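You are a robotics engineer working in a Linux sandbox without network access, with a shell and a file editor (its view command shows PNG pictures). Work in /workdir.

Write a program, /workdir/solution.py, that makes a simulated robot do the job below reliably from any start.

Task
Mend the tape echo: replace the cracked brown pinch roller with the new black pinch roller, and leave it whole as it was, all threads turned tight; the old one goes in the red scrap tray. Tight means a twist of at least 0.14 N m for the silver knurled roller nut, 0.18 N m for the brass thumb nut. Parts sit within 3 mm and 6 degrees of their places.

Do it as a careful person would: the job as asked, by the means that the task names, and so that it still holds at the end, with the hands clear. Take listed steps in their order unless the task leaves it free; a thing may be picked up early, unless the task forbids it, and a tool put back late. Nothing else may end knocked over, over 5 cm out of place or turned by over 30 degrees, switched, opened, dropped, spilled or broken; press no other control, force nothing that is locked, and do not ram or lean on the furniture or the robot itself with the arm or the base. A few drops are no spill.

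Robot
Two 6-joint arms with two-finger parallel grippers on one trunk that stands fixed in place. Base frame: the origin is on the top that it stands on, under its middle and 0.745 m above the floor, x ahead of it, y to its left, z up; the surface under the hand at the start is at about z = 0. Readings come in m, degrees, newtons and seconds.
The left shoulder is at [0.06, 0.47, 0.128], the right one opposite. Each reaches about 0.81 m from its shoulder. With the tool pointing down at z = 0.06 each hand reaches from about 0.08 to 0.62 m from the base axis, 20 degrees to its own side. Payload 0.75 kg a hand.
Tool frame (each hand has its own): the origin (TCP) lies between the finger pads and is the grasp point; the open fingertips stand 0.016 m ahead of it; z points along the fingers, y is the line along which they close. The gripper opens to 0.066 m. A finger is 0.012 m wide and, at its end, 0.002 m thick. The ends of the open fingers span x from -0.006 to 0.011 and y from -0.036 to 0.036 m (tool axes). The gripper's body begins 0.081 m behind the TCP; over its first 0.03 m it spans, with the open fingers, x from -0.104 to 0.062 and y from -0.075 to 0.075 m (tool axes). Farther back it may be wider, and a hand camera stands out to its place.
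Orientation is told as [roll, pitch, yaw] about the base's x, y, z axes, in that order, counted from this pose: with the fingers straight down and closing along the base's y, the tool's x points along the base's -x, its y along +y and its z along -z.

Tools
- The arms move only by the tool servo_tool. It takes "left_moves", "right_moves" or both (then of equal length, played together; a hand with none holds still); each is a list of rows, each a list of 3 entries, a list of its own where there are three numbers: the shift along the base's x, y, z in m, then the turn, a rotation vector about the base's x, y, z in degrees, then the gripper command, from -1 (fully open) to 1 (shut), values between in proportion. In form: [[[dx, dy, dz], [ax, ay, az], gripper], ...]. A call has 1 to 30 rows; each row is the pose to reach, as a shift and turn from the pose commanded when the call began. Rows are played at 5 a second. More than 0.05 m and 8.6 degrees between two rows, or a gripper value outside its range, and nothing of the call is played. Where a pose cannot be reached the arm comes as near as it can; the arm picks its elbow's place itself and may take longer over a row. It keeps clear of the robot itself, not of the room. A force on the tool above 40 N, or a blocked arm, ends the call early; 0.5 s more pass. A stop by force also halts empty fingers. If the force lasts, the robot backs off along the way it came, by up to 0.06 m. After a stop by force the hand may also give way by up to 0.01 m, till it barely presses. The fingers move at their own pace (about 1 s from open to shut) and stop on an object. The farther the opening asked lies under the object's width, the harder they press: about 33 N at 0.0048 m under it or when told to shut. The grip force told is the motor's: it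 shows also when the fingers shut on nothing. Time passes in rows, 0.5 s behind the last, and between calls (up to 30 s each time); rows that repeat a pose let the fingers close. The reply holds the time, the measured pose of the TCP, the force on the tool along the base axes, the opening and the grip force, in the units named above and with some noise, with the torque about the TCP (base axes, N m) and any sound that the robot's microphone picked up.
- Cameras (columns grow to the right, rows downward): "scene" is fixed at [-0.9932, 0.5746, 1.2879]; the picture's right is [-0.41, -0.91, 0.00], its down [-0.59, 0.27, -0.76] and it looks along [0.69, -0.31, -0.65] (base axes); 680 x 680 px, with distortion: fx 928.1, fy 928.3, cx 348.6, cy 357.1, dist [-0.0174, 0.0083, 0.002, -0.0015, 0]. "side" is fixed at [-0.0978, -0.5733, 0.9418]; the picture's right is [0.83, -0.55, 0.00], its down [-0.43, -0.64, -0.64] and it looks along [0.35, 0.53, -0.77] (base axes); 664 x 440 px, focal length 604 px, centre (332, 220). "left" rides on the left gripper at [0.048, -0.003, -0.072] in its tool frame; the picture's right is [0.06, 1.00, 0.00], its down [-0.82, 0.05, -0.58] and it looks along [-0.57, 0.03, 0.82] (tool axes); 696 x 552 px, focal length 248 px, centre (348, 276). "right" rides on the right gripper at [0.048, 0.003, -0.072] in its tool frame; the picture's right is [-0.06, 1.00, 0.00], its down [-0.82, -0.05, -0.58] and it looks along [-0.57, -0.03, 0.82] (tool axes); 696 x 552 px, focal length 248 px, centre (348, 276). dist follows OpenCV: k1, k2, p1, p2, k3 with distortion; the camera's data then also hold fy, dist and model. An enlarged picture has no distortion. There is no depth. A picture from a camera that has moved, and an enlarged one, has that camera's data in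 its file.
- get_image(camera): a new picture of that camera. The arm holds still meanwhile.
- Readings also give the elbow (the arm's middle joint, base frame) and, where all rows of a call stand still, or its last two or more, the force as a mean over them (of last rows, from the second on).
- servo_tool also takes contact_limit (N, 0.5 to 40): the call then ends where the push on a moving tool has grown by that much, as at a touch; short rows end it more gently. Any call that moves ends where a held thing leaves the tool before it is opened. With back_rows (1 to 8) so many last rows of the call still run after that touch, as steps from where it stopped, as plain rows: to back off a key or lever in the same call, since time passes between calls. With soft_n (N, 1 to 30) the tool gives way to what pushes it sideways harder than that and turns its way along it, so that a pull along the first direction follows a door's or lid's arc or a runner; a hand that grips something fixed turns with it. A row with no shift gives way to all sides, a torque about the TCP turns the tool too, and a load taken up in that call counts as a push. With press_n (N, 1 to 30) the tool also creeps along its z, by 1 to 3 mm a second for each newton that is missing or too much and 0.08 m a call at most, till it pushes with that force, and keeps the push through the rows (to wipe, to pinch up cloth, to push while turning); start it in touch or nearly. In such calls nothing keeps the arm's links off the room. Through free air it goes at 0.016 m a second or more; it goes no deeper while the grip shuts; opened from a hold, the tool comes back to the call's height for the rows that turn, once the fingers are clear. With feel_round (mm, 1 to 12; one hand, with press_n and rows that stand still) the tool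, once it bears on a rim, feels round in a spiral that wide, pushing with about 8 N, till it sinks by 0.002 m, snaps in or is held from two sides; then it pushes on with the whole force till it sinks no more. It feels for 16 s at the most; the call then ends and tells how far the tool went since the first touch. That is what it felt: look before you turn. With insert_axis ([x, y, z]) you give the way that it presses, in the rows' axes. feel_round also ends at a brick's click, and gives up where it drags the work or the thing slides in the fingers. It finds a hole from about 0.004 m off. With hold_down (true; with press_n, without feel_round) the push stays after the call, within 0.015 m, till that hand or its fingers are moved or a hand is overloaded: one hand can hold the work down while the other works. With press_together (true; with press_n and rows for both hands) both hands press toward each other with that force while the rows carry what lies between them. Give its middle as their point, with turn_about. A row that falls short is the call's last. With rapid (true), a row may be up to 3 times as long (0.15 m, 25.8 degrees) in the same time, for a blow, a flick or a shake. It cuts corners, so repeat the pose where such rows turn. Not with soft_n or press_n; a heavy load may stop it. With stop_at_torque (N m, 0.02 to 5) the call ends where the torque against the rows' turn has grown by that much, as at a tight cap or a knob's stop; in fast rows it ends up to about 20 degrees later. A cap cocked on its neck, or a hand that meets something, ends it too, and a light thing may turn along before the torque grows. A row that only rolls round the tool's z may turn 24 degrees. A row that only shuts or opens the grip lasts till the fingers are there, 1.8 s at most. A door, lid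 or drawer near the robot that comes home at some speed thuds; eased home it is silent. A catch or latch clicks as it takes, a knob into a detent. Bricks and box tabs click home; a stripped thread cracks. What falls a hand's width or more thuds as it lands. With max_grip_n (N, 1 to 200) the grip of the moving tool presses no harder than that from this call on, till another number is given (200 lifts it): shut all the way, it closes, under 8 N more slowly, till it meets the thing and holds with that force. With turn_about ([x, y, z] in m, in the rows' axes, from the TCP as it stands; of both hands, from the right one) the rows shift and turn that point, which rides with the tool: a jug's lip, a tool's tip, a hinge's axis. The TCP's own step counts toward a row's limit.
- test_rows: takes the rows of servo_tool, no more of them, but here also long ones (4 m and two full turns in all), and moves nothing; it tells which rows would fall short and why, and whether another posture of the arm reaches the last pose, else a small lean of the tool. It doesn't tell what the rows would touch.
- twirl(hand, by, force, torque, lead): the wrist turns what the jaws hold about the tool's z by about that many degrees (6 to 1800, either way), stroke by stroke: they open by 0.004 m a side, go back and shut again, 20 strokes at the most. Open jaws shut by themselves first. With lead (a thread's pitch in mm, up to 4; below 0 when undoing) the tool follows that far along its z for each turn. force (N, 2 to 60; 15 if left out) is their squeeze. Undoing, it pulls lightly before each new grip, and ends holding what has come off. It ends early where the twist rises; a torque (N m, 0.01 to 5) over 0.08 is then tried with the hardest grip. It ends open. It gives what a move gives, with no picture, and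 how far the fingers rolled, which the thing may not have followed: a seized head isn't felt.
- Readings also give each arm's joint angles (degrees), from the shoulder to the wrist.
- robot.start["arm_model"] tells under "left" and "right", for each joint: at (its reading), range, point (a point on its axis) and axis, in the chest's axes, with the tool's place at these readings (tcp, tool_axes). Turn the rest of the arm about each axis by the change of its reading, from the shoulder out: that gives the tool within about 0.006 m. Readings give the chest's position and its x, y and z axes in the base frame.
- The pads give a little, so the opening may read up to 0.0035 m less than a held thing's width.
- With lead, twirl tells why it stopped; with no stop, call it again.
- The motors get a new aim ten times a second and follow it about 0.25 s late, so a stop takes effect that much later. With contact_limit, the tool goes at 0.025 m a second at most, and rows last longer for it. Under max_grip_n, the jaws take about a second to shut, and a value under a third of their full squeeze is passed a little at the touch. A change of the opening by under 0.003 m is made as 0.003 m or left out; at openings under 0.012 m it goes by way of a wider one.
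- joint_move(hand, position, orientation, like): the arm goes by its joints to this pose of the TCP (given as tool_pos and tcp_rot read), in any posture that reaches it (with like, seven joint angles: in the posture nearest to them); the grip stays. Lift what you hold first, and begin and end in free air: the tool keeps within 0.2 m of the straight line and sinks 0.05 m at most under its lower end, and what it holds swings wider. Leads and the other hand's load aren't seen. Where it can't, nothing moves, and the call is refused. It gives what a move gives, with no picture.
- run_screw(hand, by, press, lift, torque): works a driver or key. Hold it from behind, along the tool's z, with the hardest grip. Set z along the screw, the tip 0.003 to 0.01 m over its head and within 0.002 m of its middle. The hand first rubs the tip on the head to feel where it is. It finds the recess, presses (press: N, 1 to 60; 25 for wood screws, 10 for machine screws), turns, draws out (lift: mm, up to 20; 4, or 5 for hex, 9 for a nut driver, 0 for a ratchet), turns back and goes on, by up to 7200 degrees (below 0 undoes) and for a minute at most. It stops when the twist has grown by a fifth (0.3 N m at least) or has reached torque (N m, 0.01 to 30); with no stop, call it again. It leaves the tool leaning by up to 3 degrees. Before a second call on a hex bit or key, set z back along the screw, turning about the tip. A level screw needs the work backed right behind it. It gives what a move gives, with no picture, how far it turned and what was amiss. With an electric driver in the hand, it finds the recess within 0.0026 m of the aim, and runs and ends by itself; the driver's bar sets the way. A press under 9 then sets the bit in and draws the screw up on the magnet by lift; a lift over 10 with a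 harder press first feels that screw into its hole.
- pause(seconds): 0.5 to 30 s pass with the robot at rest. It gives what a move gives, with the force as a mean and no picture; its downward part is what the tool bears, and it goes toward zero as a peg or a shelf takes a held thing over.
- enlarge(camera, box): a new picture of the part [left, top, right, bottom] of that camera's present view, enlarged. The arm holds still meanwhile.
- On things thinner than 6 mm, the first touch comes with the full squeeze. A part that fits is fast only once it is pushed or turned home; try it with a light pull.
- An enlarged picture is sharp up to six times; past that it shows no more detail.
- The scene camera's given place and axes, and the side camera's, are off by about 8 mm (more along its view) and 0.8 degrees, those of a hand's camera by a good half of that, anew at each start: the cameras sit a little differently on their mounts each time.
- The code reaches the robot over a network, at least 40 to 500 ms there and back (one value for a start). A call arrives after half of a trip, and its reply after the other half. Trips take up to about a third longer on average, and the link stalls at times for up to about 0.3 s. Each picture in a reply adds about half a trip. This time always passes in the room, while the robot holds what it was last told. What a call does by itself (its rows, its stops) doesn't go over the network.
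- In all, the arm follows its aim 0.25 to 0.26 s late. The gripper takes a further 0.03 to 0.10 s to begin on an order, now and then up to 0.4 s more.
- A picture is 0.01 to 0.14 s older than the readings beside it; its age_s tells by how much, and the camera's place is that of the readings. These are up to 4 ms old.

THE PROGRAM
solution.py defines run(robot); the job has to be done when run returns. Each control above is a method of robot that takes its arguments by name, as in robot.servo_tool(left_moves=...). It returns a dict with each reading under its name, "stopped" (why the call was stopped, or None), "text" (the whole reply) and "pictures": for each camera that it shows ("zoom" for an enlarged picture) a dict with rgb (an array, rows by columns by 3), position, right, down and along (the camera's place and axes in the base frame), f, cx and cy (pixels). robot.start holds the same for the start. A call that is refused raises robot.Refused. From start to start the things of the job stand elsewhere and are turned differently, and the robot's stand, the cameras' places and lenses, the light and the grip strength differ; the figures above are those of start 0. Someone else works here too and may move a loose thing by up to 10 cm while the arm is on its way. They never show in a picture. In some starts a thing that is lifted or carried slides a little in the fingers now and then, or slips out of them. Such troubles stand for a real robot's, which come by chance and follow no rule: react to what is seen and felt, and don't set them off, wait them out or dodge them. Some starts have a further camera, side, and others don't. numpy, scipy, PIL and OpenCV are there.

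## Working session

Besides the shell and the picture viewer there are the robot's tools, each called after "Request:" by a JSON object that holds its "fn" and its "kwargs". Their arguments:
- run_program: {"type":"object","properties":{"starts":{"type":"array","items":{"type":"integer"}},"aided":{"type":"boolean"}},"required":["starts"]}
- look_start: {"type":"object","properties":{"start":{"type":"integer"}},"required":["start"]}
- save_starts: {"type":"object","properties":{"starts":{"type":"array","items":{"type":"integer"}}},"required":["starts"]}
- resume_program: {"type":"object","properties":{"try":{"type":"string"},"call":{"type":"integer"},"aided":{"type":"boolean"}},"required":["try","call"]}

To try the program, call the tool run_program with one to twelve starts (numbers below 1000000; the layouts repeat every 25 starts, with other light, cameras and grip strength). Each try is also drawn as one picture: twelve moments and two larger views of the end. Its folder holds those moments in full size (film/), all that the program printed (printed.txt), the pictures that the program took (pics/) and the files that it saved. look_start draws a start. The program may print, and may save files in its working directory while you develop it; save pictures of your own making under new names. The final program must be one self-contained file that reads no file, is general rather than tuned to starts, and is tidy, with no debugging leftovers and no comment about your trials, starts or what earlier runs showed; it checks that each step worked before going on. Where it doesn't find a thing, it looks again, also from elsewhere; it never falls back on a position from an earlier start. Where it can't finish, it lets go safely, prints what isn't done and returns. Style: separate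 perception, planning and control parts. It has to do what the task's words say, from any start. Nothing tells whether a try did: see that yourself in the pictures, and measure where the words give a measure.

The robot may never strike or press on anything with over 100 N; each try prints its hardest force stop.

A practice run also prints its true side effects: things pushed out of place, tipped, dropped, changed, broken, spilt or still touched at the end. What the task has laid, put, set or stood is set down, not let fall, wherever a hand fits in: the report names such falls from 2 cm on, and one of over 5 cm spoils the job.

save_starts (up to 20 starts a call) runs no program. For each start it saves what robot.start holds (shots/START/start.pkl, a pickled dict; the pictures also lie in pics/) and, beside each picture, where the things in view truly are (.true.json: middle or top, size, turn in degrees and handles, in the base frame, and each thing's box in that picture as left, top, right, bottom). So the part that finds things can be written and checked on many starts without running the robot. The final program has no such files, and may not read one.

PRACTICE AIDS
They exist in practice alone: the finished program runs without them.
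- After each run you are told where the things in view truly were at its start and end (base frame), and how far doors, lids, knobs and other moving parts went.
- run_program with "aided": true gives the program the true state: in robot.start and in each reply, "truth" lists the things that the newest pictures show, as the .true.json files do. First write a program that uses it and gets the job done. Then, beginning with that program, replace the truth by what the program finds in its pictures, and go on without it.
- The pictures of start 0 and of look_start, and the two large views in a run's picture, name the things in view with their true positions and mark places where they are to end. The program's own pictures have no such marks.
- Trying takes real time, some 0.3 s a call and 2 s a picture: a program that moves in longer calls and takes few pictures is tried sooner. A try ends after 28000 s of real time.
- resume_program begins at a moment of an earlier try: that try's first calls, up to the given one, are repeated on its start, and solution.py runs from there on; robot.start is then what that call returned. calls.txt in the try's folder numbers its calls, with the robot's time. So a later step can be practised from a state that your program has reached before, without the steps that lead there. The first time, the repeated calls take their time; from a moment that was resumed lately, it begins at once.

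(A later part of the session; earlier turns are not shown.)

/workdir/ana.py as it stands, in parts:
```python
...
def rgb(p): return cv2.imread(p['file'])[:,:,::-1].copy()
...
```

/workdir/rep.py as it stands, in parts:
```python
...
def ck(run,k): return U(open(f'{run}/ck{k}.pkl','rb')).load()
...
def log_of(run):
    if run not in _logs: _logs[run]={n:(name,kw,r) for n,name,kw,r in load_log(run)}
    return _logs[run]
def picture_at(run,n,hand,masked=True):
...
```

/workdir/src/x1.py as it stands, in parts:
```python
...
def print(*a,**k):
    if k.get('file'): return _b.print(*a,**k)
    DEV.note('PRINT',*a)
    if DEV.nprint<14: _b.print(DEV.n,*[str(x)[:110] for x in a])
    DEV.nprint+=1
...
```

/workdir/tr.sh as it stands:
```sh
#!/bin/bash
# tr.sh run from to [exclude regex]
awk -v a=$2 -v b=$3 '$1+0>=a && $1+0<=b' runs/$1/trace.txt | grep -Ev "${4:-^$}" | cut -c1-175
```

View /workdir/v1.png

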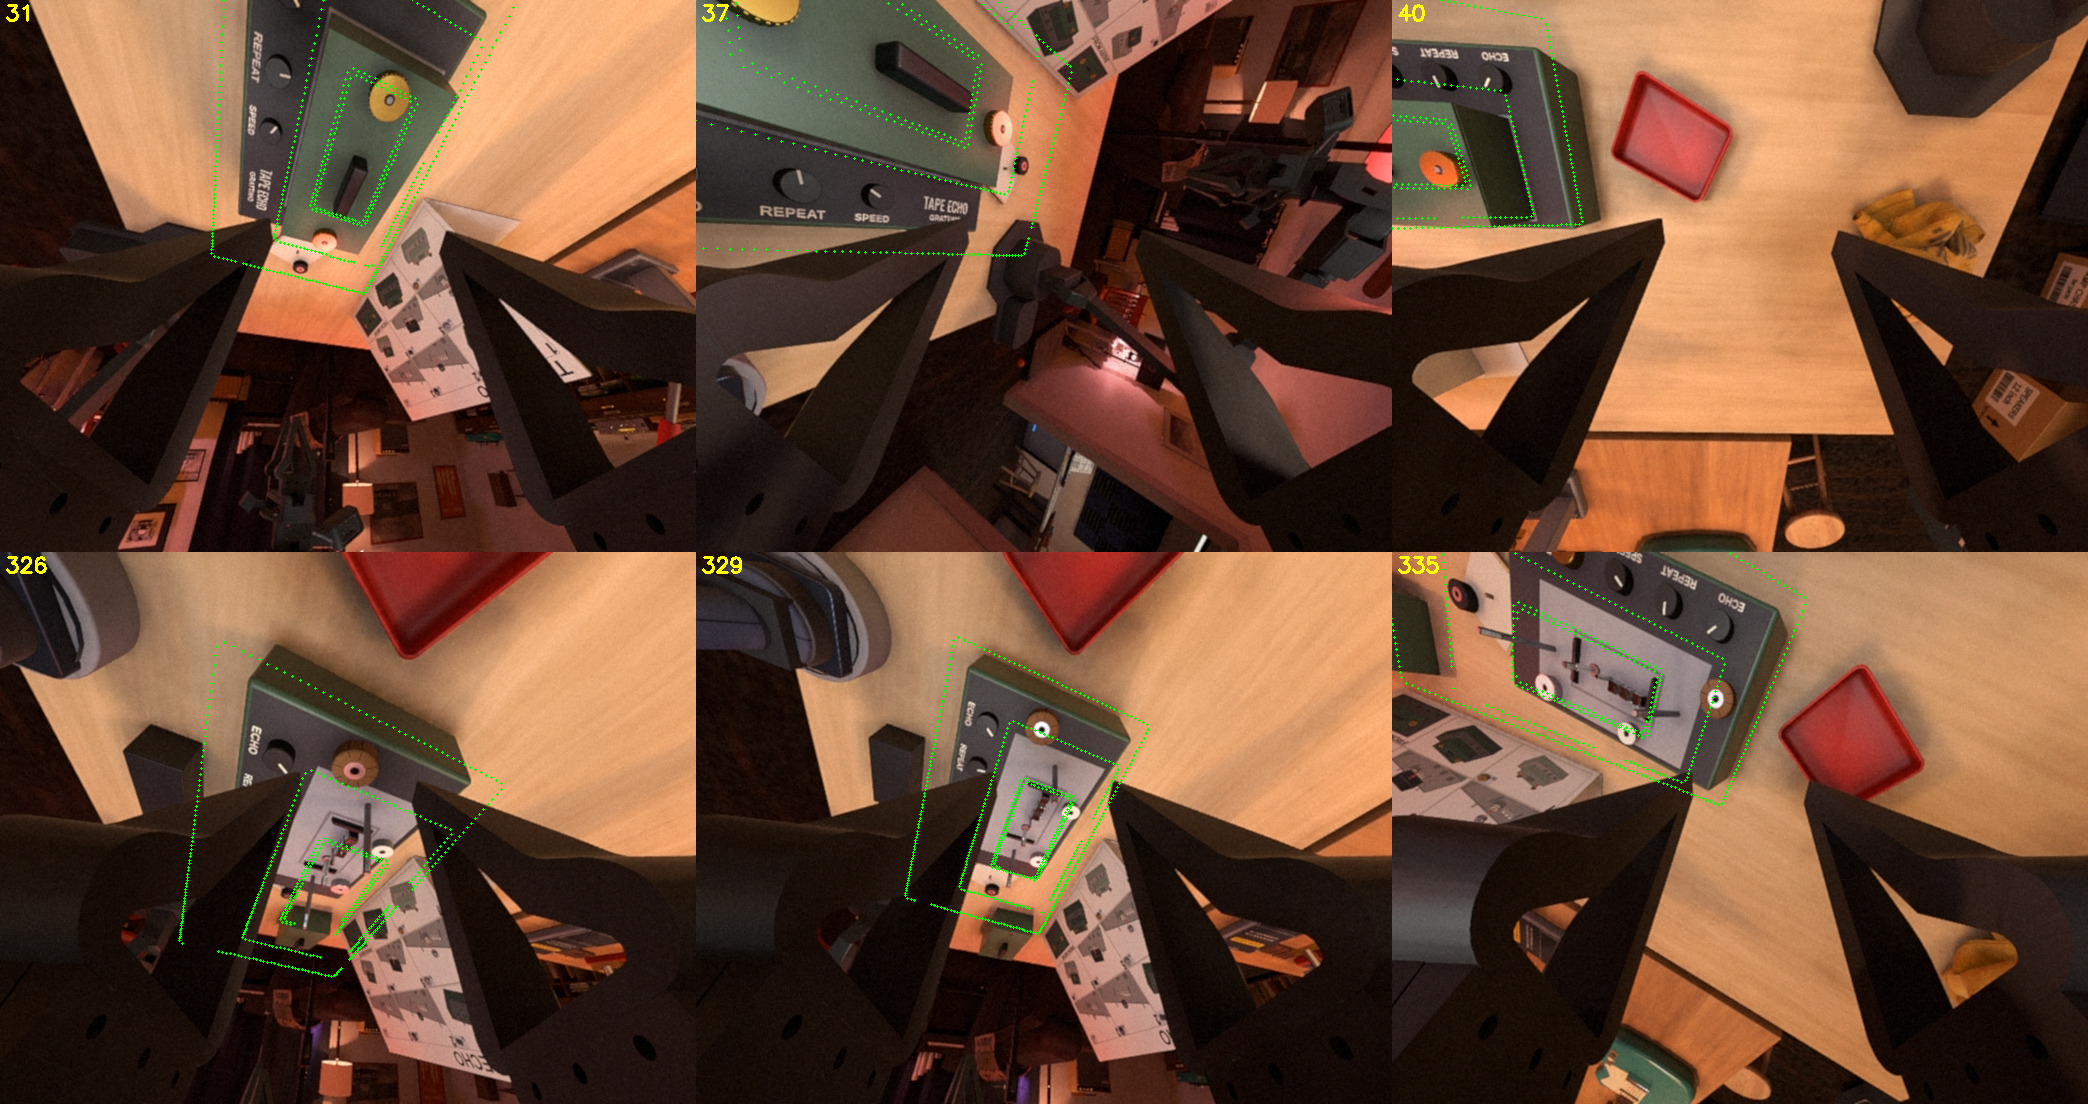

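```bash
cd /workdir && grep -n "=====" runs/027_start10/trace.txt | tail -5; ./tr.sh 027_start10 655 740 "settle|fit_in deck"
```

```text
478:398 737s  ===== 10 fit the new roller
528:436 798s  ===== 11 fit the spacer
634:507 896s  ===== 12 fit the silver roller nut
840:649 1137s  ===== 13 fit the head cover
943:732 1260s  ===== 14 fit the lid
655 1147s   nudge [0.6 0.2 -0.6 0.2 0.1 0.0] r (117.6 -222.3 67.5 y90 l0.2) F[0, 0, -1] Mz0.01 w60.8 g0
661 1157s   advance 6 of 25.7 left -1.7 r (117.1 -222.3 40.1 y90 l0.3) F[-2, 1, -2] Mz0.02 w60.8 g0
662 1158s   nudge [-0.1 0.4 -2.0 0.1 0.6 -0.0] r (118.1 -222.4 43.8 y90 l0.6) F[-1, 1, -2] Mz0.00 w60.8 g0
663 1160s   nudge [-0.7 -0.6 -1.7 -0.1 0.7 -0.0] r (118.7 -221.5 43.5 y90 l0.7) F[1, 1, 0] Mz-0.02 w60.8 g0
664 1161s   nudge [-0.1 0.1 -0.5 0.0 0.5 -0.2] r (118.2 -222.2 42.3 y90 l0.5) F[2, 1, 0] Mz-0.02 w60.8 g0
665 1163s  grip r (118.1 -222.4 42.3 y90 l0.5) F[1, 0, -2] Mz0.03 w46.8 g32
665 1163s  >slip_on 
667 1171s   travel 2 (-0.1 -0.2 130.0 y90 l0.5) miss 0.4
668 1171s   fit_in head cover [0.2 -0.4 0.0 0.6 0.3 0.0] m60 s1.00 d0.1
668 1171s   see_load held (-0.3 0.3 42.5 y90 l1.0)
670 1174s   nudge [-0.5 -0.3 -0.5 -0.1 0.2 -0.2] r (-0.0 0.4 122.5 y90 l1.2) F[0, 0, 0] Mz-0.02 w46.8 g32
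671 1176s   nudge [-0.6 -0.2 -0.5 -0.2 0.0 -0.2] r (0.2 0.2 122.5 y90 l1.0) F[-1, 1, 0] Mz0.00 w46.8 g32
672 1177s   nudge [0.7 0.3 -0.6 -0.0 -0.2 0.3] r (-0.8 -0.2 122.6 y90 l0.9) F[0, 1, 0] Mz-0.01 w46.8 g32
673 1179s   nudge [-0.6 -0.5 -0.5 -0.2 0.1 0.0] r (0.2 0.5 122.5 y90 l1.0) F[2, 2, 1] Mz-0.02 w46.8 g32
674 1179s   fit_in head cover [1.1 0.7 0.0 3.1 -1.0 -1.1] m41 s0.68 d0.1
674 1179s   see_load held (-3.5 -1.7 42.4 y91 l3.7)
677 1184s   nudge [-0.9 -3.3 -0.6 -0.8 0.4 1.0] r (-0.8 2.0 122.6 y90 l2.9) F[5, 4, 4] Mz-0.21 w46.8 g32
678 1185s   nudge [-1.0 -3.3 -0.4 -0.9 0.4 0.9] r (-0.8 1.9 122.4 y90 l2.8) F[4, 5, -2] Mz-0.13 w46.8 g32
679 1187s   nudge [-1.0 -3.3 -0.4 -0.9 0.4 0.9] r (-0.8 1.9 122.4 y90 l2.8) F[2, 4, 0] Mz-0.14 w46.8 g32
680 1187s   fit_in head cover [-0.2 -0.7 0.0 5.2 -1.6 -1.1] m36 s0.60 d0.2
680 1187s   see_load held (-6.9 -2.9 42.0 y92 l9.0)
685 1195s   nudge [-2.6 -1.8 1.7 -0.5 0.5 1.0] r (0.8 1.0 120.3 y91 l8.5) F[7, 6, 1] Mz-0.32 w46.8 g32
686 1195s   fit_in head cover [0.2 -0.1 -0.0 -7.2 2.2 2.5] m38 s0.63 d0.2
686 1195s   see_load held (-1.1 -1.1 42.5 y90 l1.7)
692 1203s   fit_in head cover [-0.0 0.2 -0.0 -1.0 0.1 0.0] m39 s0.65 d0.2
692 1203s   see_load held (-0.5 -1.0 42.6 y90 l0.8)
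692 1203s   line_up 27 load (1.0 -4.4 77.9 y0 l1.7)
693 1205s   nudge [0.3 -0.7 -2.0 -0.3 -0.1 -0.2] r (-0.6 -2.7 119.5 y90 l2.0) F[1, -1, 1] Mz0.08 w46.8 g32
694 1207s   nudge [0.2 -0.6 -3.2 -0.0 0.1 -0.2] r (-0.7 -2.5 119.8 y90 l2.4) F[-1, -1, -3] Mz0.04 w46.8 g32
695 1208s   nudge [-0.1 -1.1 -4.0 -0.0 0.0 -0.3] r (-0.3 -2.1 118.8 y90 l2.4) F[-2, -1, 1] Mz-0.02 w46.8 g32
695 1208s   advance 3 of 5.9 left 4.2 r (-0.3 -2.1 118.8 y90 l2.4) F[-2, -1, 1] Mz-0.02 w46.8 g32
695 1208s   lower_to 72.0: load (1.1 -3.3 76.2 y1 l1.7)
697 1212s   travel 2 (-1.4 -0.0 130.1 y90 l0.8) miss 1.8
698 1212s   fit_in head cover [0.0 0.3 0.0 -2.2 -0.0 0.4] m44 s0.73 d0.1
698 1212s   see_load held (1.0 -1.0 42.5 y89 l1.7)
702 1219s   nudge [0.2 -1.1 -3.0 -0.4 0.1 -0.1] r (-1.8 0.6 125.0 y90 l2.1) F[0, 2, 5] Mz-0.08 w46.8 g32
703 1220s   nudge [-0.2 0.4 -1.7 0.1 0.1 0.1] r (-1.3 -0.5 123.7 y89 l1.6) F[1, 2, 3] Mz-0.06 w46.8 g32
704 1220s   fit_in head cover [-0.1 0.5 0.0 1.6 -1.1 -1.4] m40 s0.67 d0.1
704 1220s   see_load held (-0.8 -1.8 42.5 y91 l0.5)
706 1224s   nudge [-1.0 -1.3 0.1 -0.3 0.1 0.3] r (-0.5 0.3 122.0 y91 l0.5) F[2, 4, -1] Mz-0.14 w46.8 g32
707 1225s   nudge [-1.0 -1.2 0.1 -0.3 0.1 0.2] r (-0.5 0.2 122.0 y91 l0.5) F[3, 4, 3] Mz-0.14 w46.8 g32
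708 1227s   nudge [-1.0 -1.2 0.1 -0.3 -0.0 0.3] r (-0.5 0.2 122.0 y91 l0.6) F[3, 3, -2] Mz-0.25 w46.8 g32
709 1228s   nudge [-1.0 -1.2 -0.0 -0.3 -0.0 0.3] r (-0.5 0.2 122.1 y91 l0.6) F[2, 3, -2] Mz-0.20 w46.8 g32
710 1228s   fit_in head cover [-0.1 0.2 0.0 2.9 -1.0 -0.8] m40 s0.66 d0.1
710 1228s   see_load held (-3.3 -2.6 42.4 y92 l3.3)
712 1232s   nudge [-1.5 -0.7 1.0 -0.1 -0.2 0.6] r (0.2 -0.5 121.1 y91 l3.4) F[6, 6, 4] Mz-0.30 w46.8 g32
713 1233s   nudge [-1.5 -0.5 1.1 -0.1 -0.3 0.6] r (0.3 -0.7 121.0 y91 l3.4) F[7, 5, 2] Mz-0.37 w46.8 g32
714 1234s   nudge [-1.4 -0.5 1.0 -0.2 -0.4 0.5] r (0.3 -0.8 121.1 y91 l3.4) F[4, 4, -1] Mz-0.29 w46.8 g32
715 1236s   nudge [-1.3 -0.5 0.8 -0.2 -0.5 0.4] r (0.2 -0.8 121.3 y91 l3.5) F[8, 6, 5] Mz-0.34 w46.8 g32
716 1236s   fit_in head cover [0.2 -1.2 0.0 6.5 1.9 -1.0] m32 s0.53 d0.2
716 1236s   see_load held (-7.4 -1.4 41.9 y92 l9.5)
718 1240s   nudge [-1.0 -1.2 0.9 0.0 0.0 0.6] r (-0.5 0.8 121.2 y92 l9.5) F[7, 6, -1] Mz-0.29 w46.8 g32
719 1241s   nudge [-0.4 -0.6 0.8 0.1 -0.0 0.6] r (-1.0 0.3 121.3 y92 l9.6) F[4, 5, -2] Mz-0.23 w46.8 g32
720 1243s   nudge [-0.7 0.0 1.3 0.2 -0.0 0.5] r (-0.7 -0.3 120.8 y92 l9.7) F[7, 6, 4] Mz-0.30 w46.8 g32
721 1244s   nudge [-0.6 0.0 1.2 0.1 -0.1 0.5] r (-0.8 -0.4 120.9 y92 l9.6) F[6, 5, -3] Mz-0.32 w46.8 g32
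722 1244s   fit_in head cover [0.0 0.2 -0.0 -5.1 1.1 2.4] m39 s0.65 d0.2
722 1244s   see_load held (-3.5 -0.5 42.4 y90 l4.6)
722 1244s   line_up 27 load (-0.4 -3.7 78.3 y2 l5.4)
723 1246s   nudge [-1.1 0.3 -0.9 0.3 0.1 -0.0] r (-0.0 -0.1 118.5 y92 l10.0) F[5, 4, 0] Mz-0.28 w46.8 g32
724 1248s   nudge [-1.0 0.2 -1.8 0.4 0.1 0.2] r (-0.1 0.1 117.3 y92 l10.1) F[3, 2, 2] Mz-0.41 w46.8 g32
725 1249s   nudge [-1.0 0.3 -2.7 0.5 0.1 0.2] r (-0.1 0.0 117.0 y92 l10.2) F[3, 3, 3] Mz-0.26 w46.8 g32
726 1251s   nudge [-1.0 0.2 -5.0 0.5 0.1 0.2] r (-0.1 0.1 117.0 y92 l10.2) F[4, 3, 8] Mz-0.30 w46.8 g32
726 1251s   advance 4 of 6.3 left 2.6 r (-0.1 0.1 117.0 y92 l10.2) F[4, 3, 8] Mz-0.30 w46.8 g32
726 1251s   lower_to 72.0: load (0.5 -3.9 74.7 y2 l5.9)
727 1252s   nudge [-0.0 0.0 -3.0 0.0 0.0 0.0] r (-0.1 0.1 116.8 y92 l10.2) F[5, 7, 12] Mz-0.34 w46.8 g32
727 1252s   advance 1 of 2.2 left 2.0 r (-0.1 0.1 116.8 y92 l10.2) F[5, 7, 12] Mz-0.34 w46.8 g32
727 1252s   lower_to 72.5: load (0.6 -3.9 74.5 y2 l5.9)
728 1256s  <servo_tool>  heard: snap
728 1256s  press r (-0.5 0.5 115.5 y92 l8.5) F[2, 7, 29] Mz-0.30 w47.2 g32
729 1257s  grip r (-1.2 -6.1 100.0 y92 l10.5) F[0, 1, 3] Mz-0.06 w60.8 g0
731 1259s  fit_in head cover [-0.9 -0.5 -3.9 4.1 -0.2 -1.3] m72 s0.97 d0.2
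731 1259s  _note head cover (0.0 0.0 70.0 y-0 l0.0)
732 1260s  grip r (-1.7 -6.3 134.3 y94 l13.7) F[-1, -1, -1] Mz0.00 w60.8 g0
732 1260s  CHECKPOINT 14
732 1260s  ===== 14 fit the lid
732 1260s  >reach_for lid
735 1268s   <servo_tool>  heard: pop
735 1268s   travel 3 (-197.9 6.5 121.9 y-1 l14.0) miss 4.4
736 1268s   fit_in lid [2.0 -3.3 -1.2 -0.6 0.5 -0.8] m17 s0.13 d0.8
736 1268s   fit_in lid [6.8 33.2 -1.0 22.2 -23.1 -10.8] m39 s0.29 d0.6
736 1268s  PRINT Setback: the lid is not where it was
737 1271s  >search lid
738 1275s   travel 1 (-211.9 42.1 215.9 y95 l8.5) miss 3.9
739 1275s   fit_in lid [-5.1 -0.3 -7.5 -0.0 -0.3 3.7] m143 s0.77 d0.4
739 1275s   _note lid (-283.4 73.8 -3.5 y-46 l0.0)
739 1275s  >reach_for lid
```

```bash
cd /workdir && ./tr.sh 027_start10 640 735 "settle|nudge|see_load" | grep -E "fit_in|_note|line_up|travel"; cat > t62.py <<'E'
from rep import *
run='runs/027_start10'
job=ck(run,13)[1]; h=job.right.hand
ims=[]
for n in (668,674,680,686,722,731):
    p=picture_at(run,n,h,False)
    im=p.rgb[:,:,::-1].copy()
    cv2.putText(im,str(n),(5,20),0,.7,(0,255,255),2); ims.append(im)
cv2.imwrite('v1.png',np.vstack([np.hstack(ims[i:i+3]) for i in range(0,len(ims),3)]))
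E
python3 t62.py
```

```text
648 1136s  fit_in deck [-1.0 -1.6 -0.4 0.6 -0.7 0.3] m332 s0.99 d0.3
648 1136s  fit_in silver roller nut [-0.4 0.1 0.4 0.5 1.3 0.0] m70 s0.89 d0.6
648 1136s  _note silver roller nut (-0.4 -23.9 98.0 y-0 l0.0)
651 1143s   travel 2 (118.5 -222.4 92.9 y90 l0.0) miss 0.6
652 1143s   fit_in head cover [-0.4 0.4 -1.6 0.6 0.4 -0.0] m74 s1.00 d0.3
652 1143s   _note head cover (118.1 -222.0 -0.7 y-0 l0.0)
654 1145s   fit_in head cover [0.2 -0.1 0.5 0.5 0.4 -0.1] m74 s1.00 d0.2
654 1145s   _note head cover (118.2 -222.1 -0.2 y-0 l0.0)
667 1171s   travel 2 (-0.1 -0.2 130.0 y90 l0.5) miss 0.4
668 1171s   fit_in head cover [0.2 -0.4 0.0 0.6 0.3 0.0] m60 s1.00 d0.1
668 1171s   fit_in deck [0.4 0.6 0.2 0.2 0.6 0.0] m98 s1.00 d0.6
674 1179s   fit_in head cover [1.1 0.7 0.0 3.1 -1.0 -1.1] m41 s0.68 d0.1
674 1179s   fit_in deck [0.4 -1.0 -0.0 0.0 -0.0 0.0] m122 s1.00 d0.2
680 1187s   fit_in head cover [-0.2 -0.7 0.0 5.2 -1.6 -1.1] m36 s0.60 d0.2
680 1187s   fit_in deck [-0.0 0.3 -0.2 -0.1 -0.0 0.0] m109 s1.00 d0.3
686 1195s   fit_in head cover [0.2 -0.1 -0.0 -7.2 2.2 2.5] m38 s0.63 d0.2
686 1195s   fit_in deck [0.1 0.1 0.4 0.0 -0.0 -0.0] m138 s0.99 d0.5
692 1203s   fit_in head cover [-0.0 0.2 -0.0 -1.0 0.1 0.0] m39 s0.65 d0.2
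692 1203s   fit_in deck [-0.1 0.3 -0.1 -0.0 -0.1 -0.0] m139 s0.99 d0.6
692 1203s   line_up 27 load (1.0 -4.4 77.9 y0 l1.7)
697 1212s   travel 2 (-1.4 -0.0 130.1 y90 l0.8) miss 1.8
698 1212s   fit_in head cover [0.0 0.3 0.0 -2.2 -0.0 0.4] m44 s0.73 d0.1
698 1212s   fit_in deck [0.1 -0.1 -0.2 0.0 0.1 0.0] m125 s1.00 d0.6
704 1220s   fit_in head cover [-0.1 0.5 0.0 1.6 -1.1 -1.4] m40 s0.67 d0.1
704 1220s   fit_in deck [0.1 -0.5 0.2 0.1 -0.0 0.0] m119 s1.00 d0.2
710 1228s   fit_in head cover [-0.1 0.2 0.0 2.9 -1.0 -0.8] m40 s0.66 d0.1
710 1228s   fit_in deck [0.1 0.1 -0.0 -0.0 -0.0 -0.0] m118 s1.00 d0.2
716 1236s   fit_in head cover [0.2 -1.2 0.0 6.5 1.9 -1.0] m32 s0.53 d0.2
716 1236s   fit_in deck [-0.2 0.5 0.0 -0.1 0.0 -0.0] m113 s1.00 d0.6
722 1244s   fit_in head cover [0.0 0.2 -0.0 -5.1 1.1 2.4] m39 s0.65 d0.2
722 1244s   fit_in deck [0.2 -0.4 0.2 0.1 0.0 0.0] m145 s0.99 d0.4
722 1244s   line_up 27 load (-0.4 -3.7 78.3 y2 l5.4)
731 1259s  fit_in deck [-0.3 -0.5 0.0 0.0 -0.1 -0.1] m233 s0.98 d0.2
731 1259s  fit_in head cover [-0.9 -0.5 -3.9 4.1 -0.2 -1.3] m72 s0.97 d0.2
731 1259s  _note head cover (0.0 0.0 70.0 y-0 l0.0)
735 1268s   travel 3 (-197.9 6.5 121.9 y-1 l14.0) miss 4.4
```

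View /workdir/v1.png

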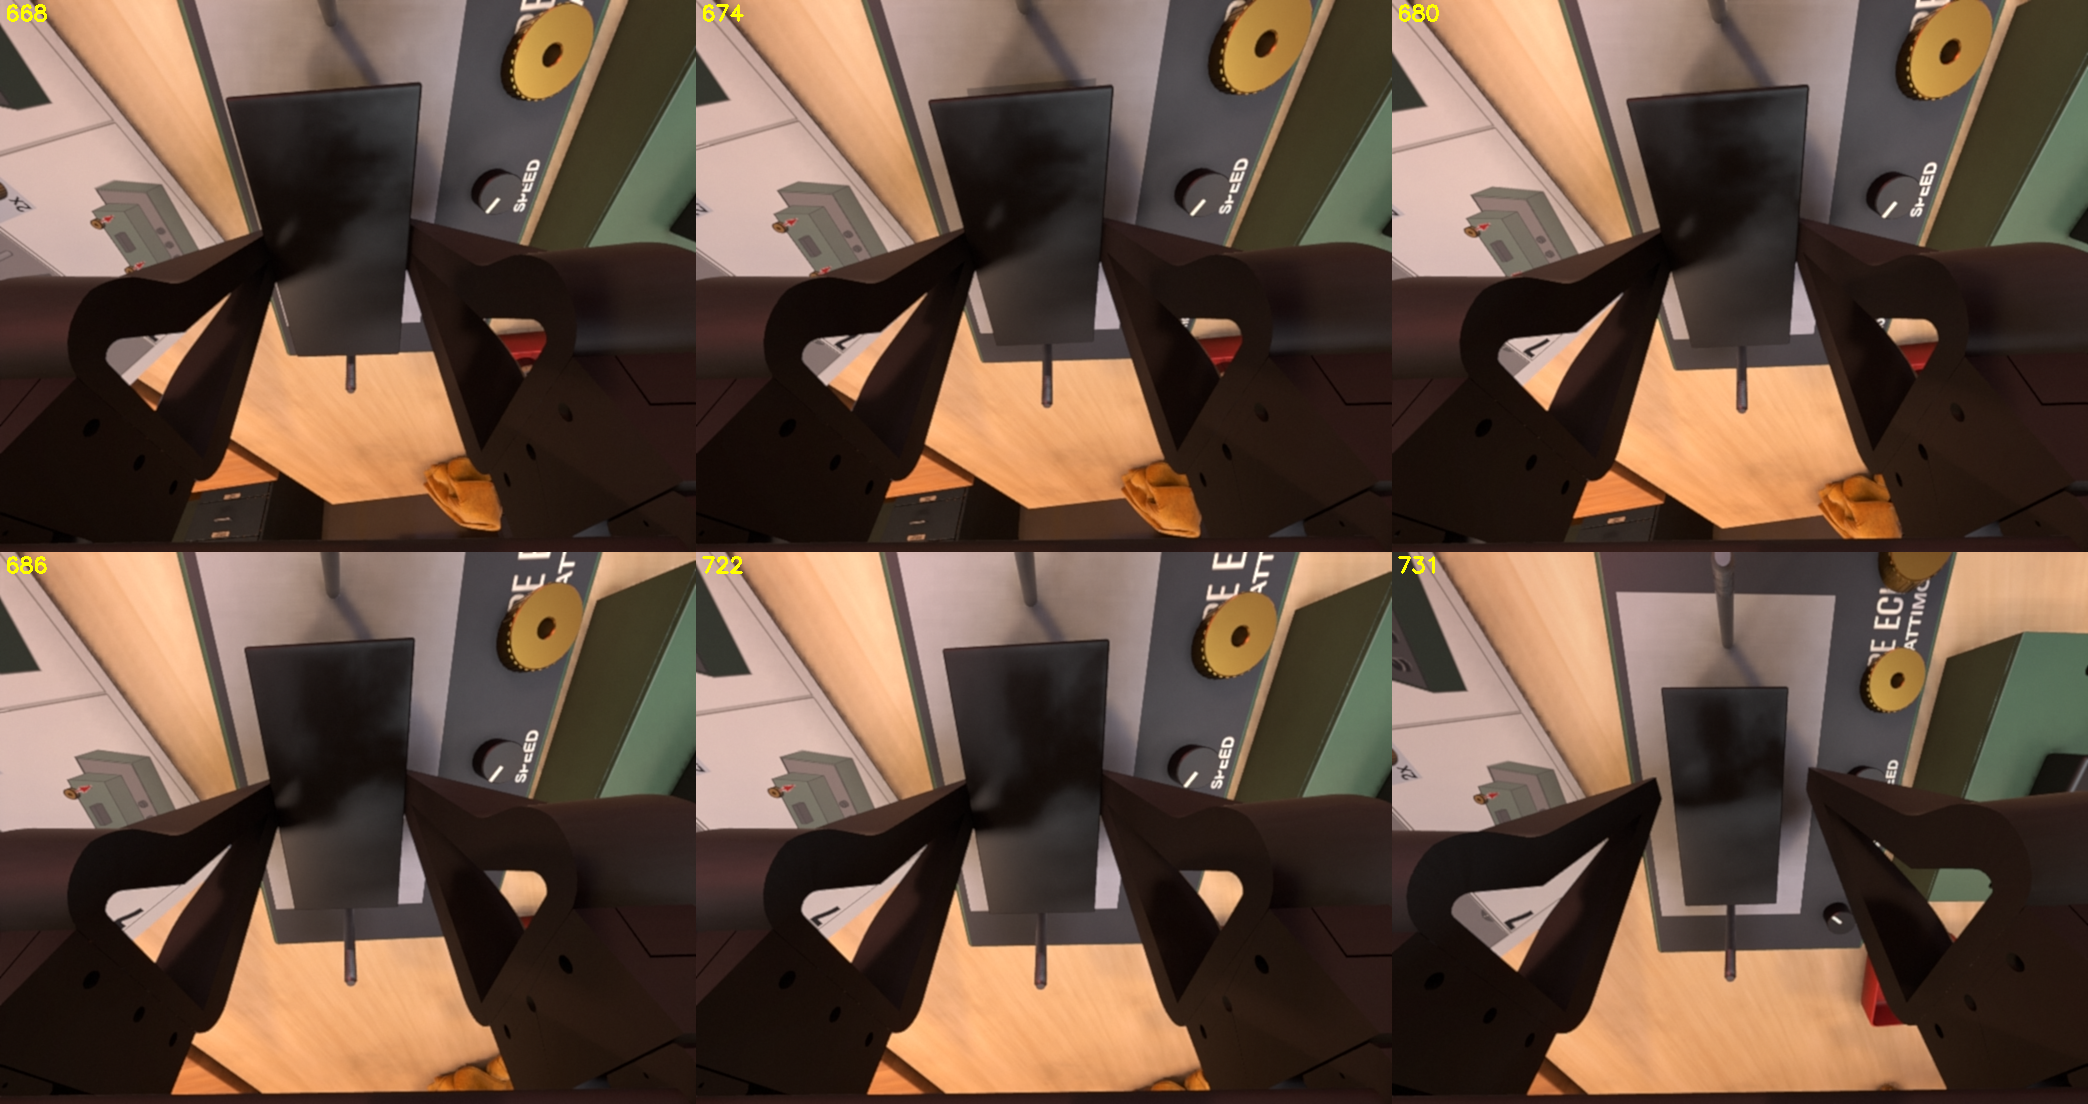

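```bash
cd /workdir && ./tr.sh 027_start17 505 560 "settle|nudge|see_load"; echo; ./tr.sh 027_start19 575 640 "settle|nudge|see_load"; python3 - <<'E'
from rep import *
L=log_of('runs/027_start10'); print([k for k in L[728][2] if not k.startswith(('left','right'))]); print(L[728][2]['text'][-300:])
E
```

```text
505 1058s   advance 4 of 7.5 left 3.6 r (0.9 0.7 118.9 y90 l0.8) F[0, -3, 0] Mz-0.03 w46.9 g33
505 1058s   lower_to 72.0: load (1.0 0.7 75.6 y-0 l0.3)
507 1062s   travel 2 (-0.1 -0.2 130.8 y90 l0.7) miss 0.7
508 1062s   fit_in head cover [0.0 0.1 0.0 -0.4 0.3 -0.0] m57 s0.95 d0.1
508 1062s   fit_in deck [0.2 -0.2 -0.0 -0.1 0.0 -0.0] m94 s1.00 d0.7
514 1072s   fit_in head cover [0.0 0.8 0.0 -0.3 0.0 0.0] m50 s0.82 d0.2
514 1072s   fit_in deck [-0.1 0.2 -0.2 0.1 0.1 0.0] m104 s0.99 d0.7
520 1081s   fit_in head cover [-0.0 -0.8 0.0 0.2 -0.1 0.0] m60 s1.00 d0.1
520 1081s   fit_in deck [0.0 0.3 0.4 -0.0 -0.1 0.0] m127 s0.98 d0.6
526 1091s   fit_in head cover [-0.0 0.0 0.0 -0.0 -0.0 0.0] m60 s1.00 d0.1
526 1091s   fit_in deck [-0.0 -0.4 -0.1 0.0 0.0 -0.0] m107 s0.97 d0.6
526 1091s   line_up 21 load (0.2 0.1 79.6 y-0 l0.2)
530 1098s   advance 4 of 7.6 left 2.2 r (0.4 1.2 117.4 y90 l0.9) F[0, 0, 1] Mz-0.01 w46.9 g33
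530 1098s   lower_to 72.0: load (0.3 0.9 74.2 y-0 l0.8)
531 1100s   advance 1 of 1.7 left 1.4 r (0.6 1.2 117.1 y90 l1.0) F[-2, -2, -1] Mz0.02 w46.9 g33
531 1100s   lower_to 72.5: load (0.5 0.8 73.9 y-0 l0.9)
532 1104s  press r (0.5 3.6 115.5 y90 l0.8) F[-4, -4, 29] Mz0.14 w46.9 g33
533 1105s  grip r (1.1 2.8 104.9 y90 l0.6) F[-1, 1, 3] Mz0.00 w60.7 g0
535 1108s  fit_in deck [-0.1 -0.7 -0.0 0.1 -0.1 0.1] m214 s1.00 d0.2
535 1108s  fit_in head cover [0.2 1.9 0.7 -4.3 0.6 0.5] m70 s0.95 d0.2
535 1108s  _note head cover (0.7 2.8 73.1 y0 l3.6)
535 1108s  PRINT Setback: the head cover is not in its place
536 1111s  >reach_for head cover
538 1114s   travel 2 (0.8 8.6 165.0 y90 l3.6) miss 0.7
539 1114s   fit_in deck [0.1 0.2 -0.4 -0.0 -0.0 -0.1] m249 s1.00 d0.3
539 1114s   fit_in head cover [-0.0 -0.1 0.2 -0.1 -0.1 0.0] m72 s0.97 d0.2
539 1114s   _note head cover (0.7 2.6 73.3 y0 l3.8)
541 1117s   fit_in deck [0.0 1.4 -0.1 -0.2 0.0 -0.0] m195 s0.93 d0.2
541 1117s   fit_in head cover [-0.1 -1.5 0.0 0.3 0.1 0.0] m70 s0.95 d0.2
541 1117s   _note head cover (0.6 1.4 73.4 y1 l3.4)
544 1124s   advance 3 of 25.1 left 0.7 r (0.8 5.2 115.9 y90 l3.7) F[1, 3, 0] Mz-0.01 w60.7 g0
548 1131s  grip r (0.5 3.3 115.8 y90 l4.1) F[0, -1, 0] Mz-0.01 w46.9 g33
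548 1131s  >slip_on 
550 1135s   travel 2 (-0.1 -0.7 129.9 y90 l0.7) miss 1.2
551 1135s   fit_in head cover [-0.1 0.2 0.1 0.4 0.1 0.2] m58 s0.97 d0.1
551 1135s   fit_in deck [0.1 -0.8 0.4 0.2 0.1 0.0] m92 s0.99 d0.7
553 1138s   fit_in head cover [0.1 0.9 0.1 -0.7 -0.2 0.1] m61 s1.00 d0.1
553 1138s   fit_in deck [-0.0 -0.4 -0.1 0.0 0.0 -0.0] m103 s0.98 d0.7
557 1144s   fit_in head cover [-0.0 -0.8 0.1 0.3 -0.2 -0.0] m61 s1.00 d0.1
557 1144s   fit_in deck [-0.2 0.7 0.1 -0.0 -0.0 -0.0] m123 s0.98 d0.6
560 1148s   fit_in head cover [0.1 0.8 0.0 -0.2 0.5 0.0] m50 s0.82 d0.2
560 1148s   fit_in deck [0.2 -0.3 -0.0 0.0 0.0 0.0] m108 s0.99 d0.6

575 970s  grip r (1.2 -23.5 174.8 y15 l0.9) F[-1, -1, -2] Mz-0.02 w36.9 g0
575 970s  CHECKPOINT 13
575 970s  ===== 13 fit the head cover
575 970s  >reach_for head cover
577 975s   travel 2 (-192.6 -93.8 91.7 y89 l0.0) miss 2.5
578 975s   fit_in head cover [0.3 -0.1 -0.5 0.3 0.1 0.2] m74 s1.00 d0.2
578 975s   _note head cover (-192.3 -93.9 -0.8 y-0 l0.0)
581 978s   fit_in head cover [-0.4 -0.1 0.1 0.4 -0.1 -0.1] m74 s1.00 d0.2
581 978s   _note head cover (-192.6 -94.0 -0.7 y-0 l0.0)
584 984s   advance 3 of 24.8 left -2.8 r (-192.7 -92.5 38.5 y90 l0.2) F[0, 1, 0] Mz-0.02 w60.8 g0
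587 988s  grip r (-192.4 -93.9 40.6 y90 l0.3) F[0, 0, 0] Mz0.03 w46.8 g33
587 988s  >slip_on 
589 995s   travel 2 (0.3 0.1 128.8 y90 l0.3) miss 1.7
590 995s   fit_in head cover [0.1 0.1 -0.0 0.5 0.2 -0.0] m59 s0.98 d0.1
590 995s   fit_in deck [0.2 0.3 -0.3 0.3 0.1 0.1] m104 s1.00 d0.7
596 1002s   fit_in head cover [-0.2 -0.0 0.0 0.1 -0.9 0.0] m59 s0.98 d0.1
596 1002s   fit_in deck [0.0 0.3 0.1 -0.1 -0.0 0.1] m109 s0.99 d0.6
602 1009s   fit_in head cover [-0.0 -0.0 0.0 -0.0 -0.2 0.0] m59 s0.98 d0.1
602 1009s   fit_in deck [-0.2 -0.1 0.2 0.1 -0.0 -0.0] m111 s1.00 d0.6
602 1009s   line_up 15 load (0.1 0.0 79.4 y-0 l1.0)
606 1015s   advance 4 of 7.4 left 2.0 r (0.0 1.6 115.2 y90 l0.8) F[2, 3, 6] Mz-0.01 w46.8 g33
606 1015s   lower_to 72.0: load (0.4 1.5 74.0 y0 l0.8)
607 1017s   advance 1 of 1.5 left 1.2 r (0.4 2.4 114.9 y90 l0.6) F[2, 4, 5] Mz0.00 w46.8 g33
607 1017s   lower_to 72.5: load (0.9 2.5 73.7 y0 l0.9)
608 1020s  press r (0.6 3.2 113.4 y90 l2.0) F[-3, -3, 31] Mz0.11 w46.8 g32
609 1021s  grip r (-0.4 1.6 93.2 y90 l0.2) F[0, 0, 3] Mz-0.03 w60.8 g0
611 1024s  fit_in deck [-0.2 -1.3 -0.0 0.2 -0.1 -0.0] m195 s0.98 d0.2
611 1024s  fit_in head cover [0.4 2.8 0.6 -5.9 2.0 0.2] m71 s0.96 d0.1
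611 1024s  _note head cover (0.7 3.0 72.9 y0 l3.6)
611 1024s  PRINT Setback: the head cover is not in its place
612 1026s  >reach_for head cover
614 1028s   travel 2 (0.5 8.7 164.8 y90 l3.6) miss 1.5
615 1028s   fit_in deck [0.2 0.3 -0.4 -0.1 -0.1 0.0] m232 s0.94 d0.3
615 1028s   fit_in head cover [0.0 -0.1 0.3 -0.2 0.0 0.0] m74 s1.00 d0.2
615 1028s   _note head cover (0.7 2.8 73.2 y0 l3.8)
618 1031s   fit_in deck [-0.1 -0.3 0.2 0.1 0.0 -0.0] m193 s0.95 d0.2
618 1031s   fit_in head cover [-0.0 0.1 -0.1 0.1 0.1 -0.0] m74 s1.00 d0.2
618 1031s   _note head cover (0.7 3.0 73.1 y0 l3.7)
624 1041s   advance 5 of 25.7 left -1.4 r (0.4 5.6 113.6 y90 l3.9) F[1, 2, 0] Mz0.02 w60.8 g0
625 1043s  grip r (0.1 5.1 113.9 y90 l4.0) F[0, 0, 0] Mz-0.01 w46.8 g33
625 1043s  >slip_on 
627 1047s   travel 2 (-0.5 -0.5 128.4 y90 l0.4) miss 1.8
628 1047s   fit_in head cover [-0.8 0.0 0.1 0.3 -0.4 -0.1] m55 s0.92 d0.1
628 1047s   fit_in deck [-0.0 1.2 0.3 -0.1 0.1 0.0] m111 s1.00 d0.7
634 1054s   fit_in head cover [0.1 0.0 0.1 -0.2 -0.0 0.1] m60 s1.00 d0.1
634 1054s   fit_in deck [0.2 0.1 -0.2 -0.1 0.0 -0.0] m110 s1.00 d0.6
640 1061s   fit_in head cover [-0.1 0.0 0.1 -0.0 -0.6 0.0] m60 s1.00 d0.1
640 1061s   fit_in deck [0.3 -0.0 0.3 -0.1 -0.0 -0.0] m110 s0.99 d0.6
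['stopped', 'text', 'clock', 'chest position', 'chest axes', 'heard', 'stops so far', 'pictures']
 0.0, 97.5, -7.9, 78.7, -29.6]
right_elbow: [0.146, -0.389, 0.41]
right joints allow a turn about the tool's z of: [200.0, -140.0]
chest position: [-0.0001, -0.0001, 0.128]
chest axes: [[1.0, 0.0, 0.0003], [0.0, 1.0, -0.0002], [-0.0003, 0.0002, 1.0]]
heard: snap
stops so far: 1, the hardest at 100 N
```

```bash
cd /workdir && for r in runs/02[0-7]_*; do grep -B3 -A0 -E " press r" $r/trace.txt 2>/dev/null | grep -E "lower_to|heard|press r|STOP" | sed -e 's/  */ /g' | cut -c1-95 | tr '\n' '|' | sed -e "s#^#${r#runs/}: #" ; echo; done | grep -v "^$" | cut -c1-420
```

```text
020_start6: 659 1217s lower_to 74.0: load (-0.3 -0.3 73.8 y-0 l0.7)|659 1217s lower_to 74.0: load (-0.3 -0.3 73.8 y-0 l0.7)|660 1221s <servo_tool> heard: snap|660 1221s press r (0.7 -0.4 111.4 y90 l0.5) F[-4, -7, 30] Mz0.01 w46.9 g33|
021_start14: 711 1187s lower_to 74.0: load (1.2 0.2 74.6 y0 l0.2)|712 1190s <servo_tool> heard: snap|712 1190s press r (-0.5 -0.3 111.1 y-90 l1.2) F[-8, -8, 33] Mz0.04 w46.7 g33|
021_start18: 577 996s lower_to 74.0: load (1.2 -0.8 74.2 y-0 l0.5)|578 999s <servo_tool> heard: snap|578 999s press r (-0.0 0.0 110.4 y-90 l1.2) F[-8, -11, 32] Mz-0.01 w46.8 g33|
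021_start3: 601 1050s lower_to 74.0: load (0.4 1.8 75.5 y-0 l0.5)|602 1053s press r (0.1 5.2 114.6 y90 l1.8) F[-6, -4, 28] Mz0.09 w46.8 g33|633 1096s lower_to 74.0: load (1.0 1.7 75.2 y0 l0.5)|634 1100s press r (0.4 4.4 113.4 y90 l1.5) F[-6, -4, 32] Mz0.17 w46.8 g33|660 1136s lower_to 74.0: load (-0.3 -1.0 72.6 y0 l1.1)|660 1136s lower_to 74.0: load (-0.3 -1.0 72.6 y0 l1.1)|661 1139s <servo_tool> heard: snap|661 1139
021_start9: 590 1148s lower_to 74.0: load (-0.2 -1.1 74.0 y-0 l1.8)|591 1152s <servo_tool> heard: snap|591 1152s press r (-0.1 -0.4 111.0 y90 l0.8) F[-4, -9, 30] Mz-0.03 w46.7 g33|
023_start1: 614 1026s lower_to 72.5: load (0.5 0.4 70.9 y0 l0.9)|614 1026s lower_to 72.5: load (0.5 0.4 70.9 y0 l0.9)|615 1030s <servo_tool> heard: snap|615 1030s press r (-0.1 0.3 109.7 y-90 l1.6) F[-5, -10, 30] Mz0.02 w46.8 g33|
023_start12: 566 943s lower_to 72.5: load (0.1 1.0 74.4 y0 l0.7)|567 947s press r (-0.1 3.9 113.6 y90 l1.6) F[0, -3, 30] Mz0.12 w46.9 g33|597 986s lower_to 72.5: load (-0.1 -0.1 71.1 y-0 l0.9)|597 986s lower_to 72.5: load (-0.1 -0.1 71.1 y-0 l0.9)|598 990s <servo_tool> heard: snap|598 990s press r (-0.2 -0.3 111.9 y90 l0.7) F[-5, -12, 30] Mz0.01 w46.7 g33|
023_start16: 583 1042s lower_to 72.5: load (-0.0 1.4 72.3 y0 l0.4)|583 1042s lower_to 72.5: load (-0.0 1.4 72.3 y0 l0.4)|584 1046s <servo_tool> heard: snap|584 1046s press r (0.2 -0.5 111.3 y90 l0.8) F[-4, -9, 27] Mz0.04 w46.8 g33|
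023_start2: 572 1024s lower_to 72.5: load (-0.3 -0.4 71.8 y0 l1.2)|572 1024s lower_to 72.5: load (-0.3 -0.4 71.8 y0 l1.2)|573 1028s <servo_tool> heard: snap | stops so far: 2, the hardest at 43 N|573 1028s press r (0.2 -0.7 109.5 y90 l0.8) F[-5, -10, 30] Mz-0.03 w46.7 g33|
023_start4: 622 1039s lower_to 72.5: load (-0.1 -0.2 72.8 y0 l1.0)|623 1043s <servo_tool> heard: snap|623 1043s press r (-0.4 0.3 109.9 y90 l1.5) F[-6, -8, 30] Mz0.01 w46.8 g33|
027_start10: 727 1252s lower_to 72.5: load (0.6 -3.9 74.5 y2 l5.9)|728 1256s <servo_tool> heard: snap|728 1256s press r (-0.5 0.5 115.5 y92 l8.5) F[2, 7, 29] Mz-0.30 w47.2 g32|
027_start11: 533 960s lower_to 72.0: load (0.2 -0.3 70.8 y0 l1.3)|533 960s lower_to 72.5: load (0.2 -0.3 70.8 y0 l1.3)|534 964s <servo_tool> heard: snap|534 964s press r (-0.5 -0.5 111.3 y-90 l1.0) F[-7, -7, 30] Mz0.02 w46.9 g33|
027_start13: 526 933s lower_to 72.0: load (0.1 0.2 71.6 y0 l1.4)|526 933s lower_to 72.5: load (0.1 0.2 71.6 y0 l1.4)|527 935s <servo_tool> STOP stopped in row 6 (right hand): the force on the tool passed its limi|527 935s press r (-0.1 2.0 112.3 y-90 l16.4) F[-2, -3, 5] Mz-0.02 w46.8 g33|
027_start15: 562 1112s lower_to 72.5: load (0.1 0.1 72.7 y0 l0.5)|563 1116s <servo_tool> heard: snap|563 1116s press r (-0.1 -0.3 110.5 y90 l1.3) F[-4, -10, 29] Mz-0.03 w47.0 g33|
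027_start17: 531 1100s lower_to 72.5: load (0.5 0.8 73.9 y-0 l0.9)|532 1104s press r (0.5 3.6 115.5 y90 l0.8) F[-4, -4, 29] Mz0.14 w46.9 g33|567 1161s lower_to 72.0: load (0.3 1.3 72.5 y0 l0.2)|567 1161s lower_to 72.5: load (0.3 1.3 72.5 y0 l0.2)|568 1165s <servo_tool> heard: snap|568 1165s press r (0.1 -1.3 110.9 y90 l0.6) F[-7, -12, 26] Mz0.07 w46.9 g33|
027_start19: 607 1017s lower_to 72.5: load (0.9 2.5 73.7 y0 l0.9)|608 1020s press r (0.6 3.2 113.4 y90 l2.0) F[-3, -3, 31] Mz0.11 w46.8 g32|709 1147s lower_to 72.0: load (-0.7 -0.4 72.0 y-0 l1.0)|709 1147s lower_to 72.5: load (-0.7 -0.4 72.0 y-0 l1.0)|710 1150s <servo_tool> heard: snap|710 1150s press r (-0.1 -1.6 109.7 y90 l0.7) F[-6, -12, 29] Mz0.09 w46.8 g33|
027_start25: 635 1088s lower_to 72.0: load (-0.2 -0.3 71.9 y-0 l0.6)|635 1088s lower_to 72.5: load (-0.2 -0.3 71.9 y-0 l0.6)|636 1092s <servo_tool> heard: snap|636 1092s press r (-0.1 -1.4 109.9 y90 l3.1) F[-7, -18, 29] Mz-0.01 w46.7 g33|
027_start7: 630 1100s lower_to 72.0: load (0.3 -1.0 71.2 y0 l0.3)|630 1100s lower_to 72.5: load (0.3 -1.0 71.2 y0 l0.3)|631 1104s <servo_tool> heard: snap|631 1104s press r (-0.1 0.2 109.8 y90 l0.2) F[-4, -6, 31] Mz-0.05 w46.7 g32|
027_start8: 615 1023s lower_to 72.0: load (-0.0 -0.7 72.0 y0 l0.5)|615 1023s lower_to 72.5: load (-0.0 -0.7 72.0 y0 l0.5)|616 1027s <servo_tool> heard: snap|616 1027s press r (-0.5 -1.5 111.2 y90 l0.7) F[-5, -10, 29] Mz0.00 w46.9 g33|
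```

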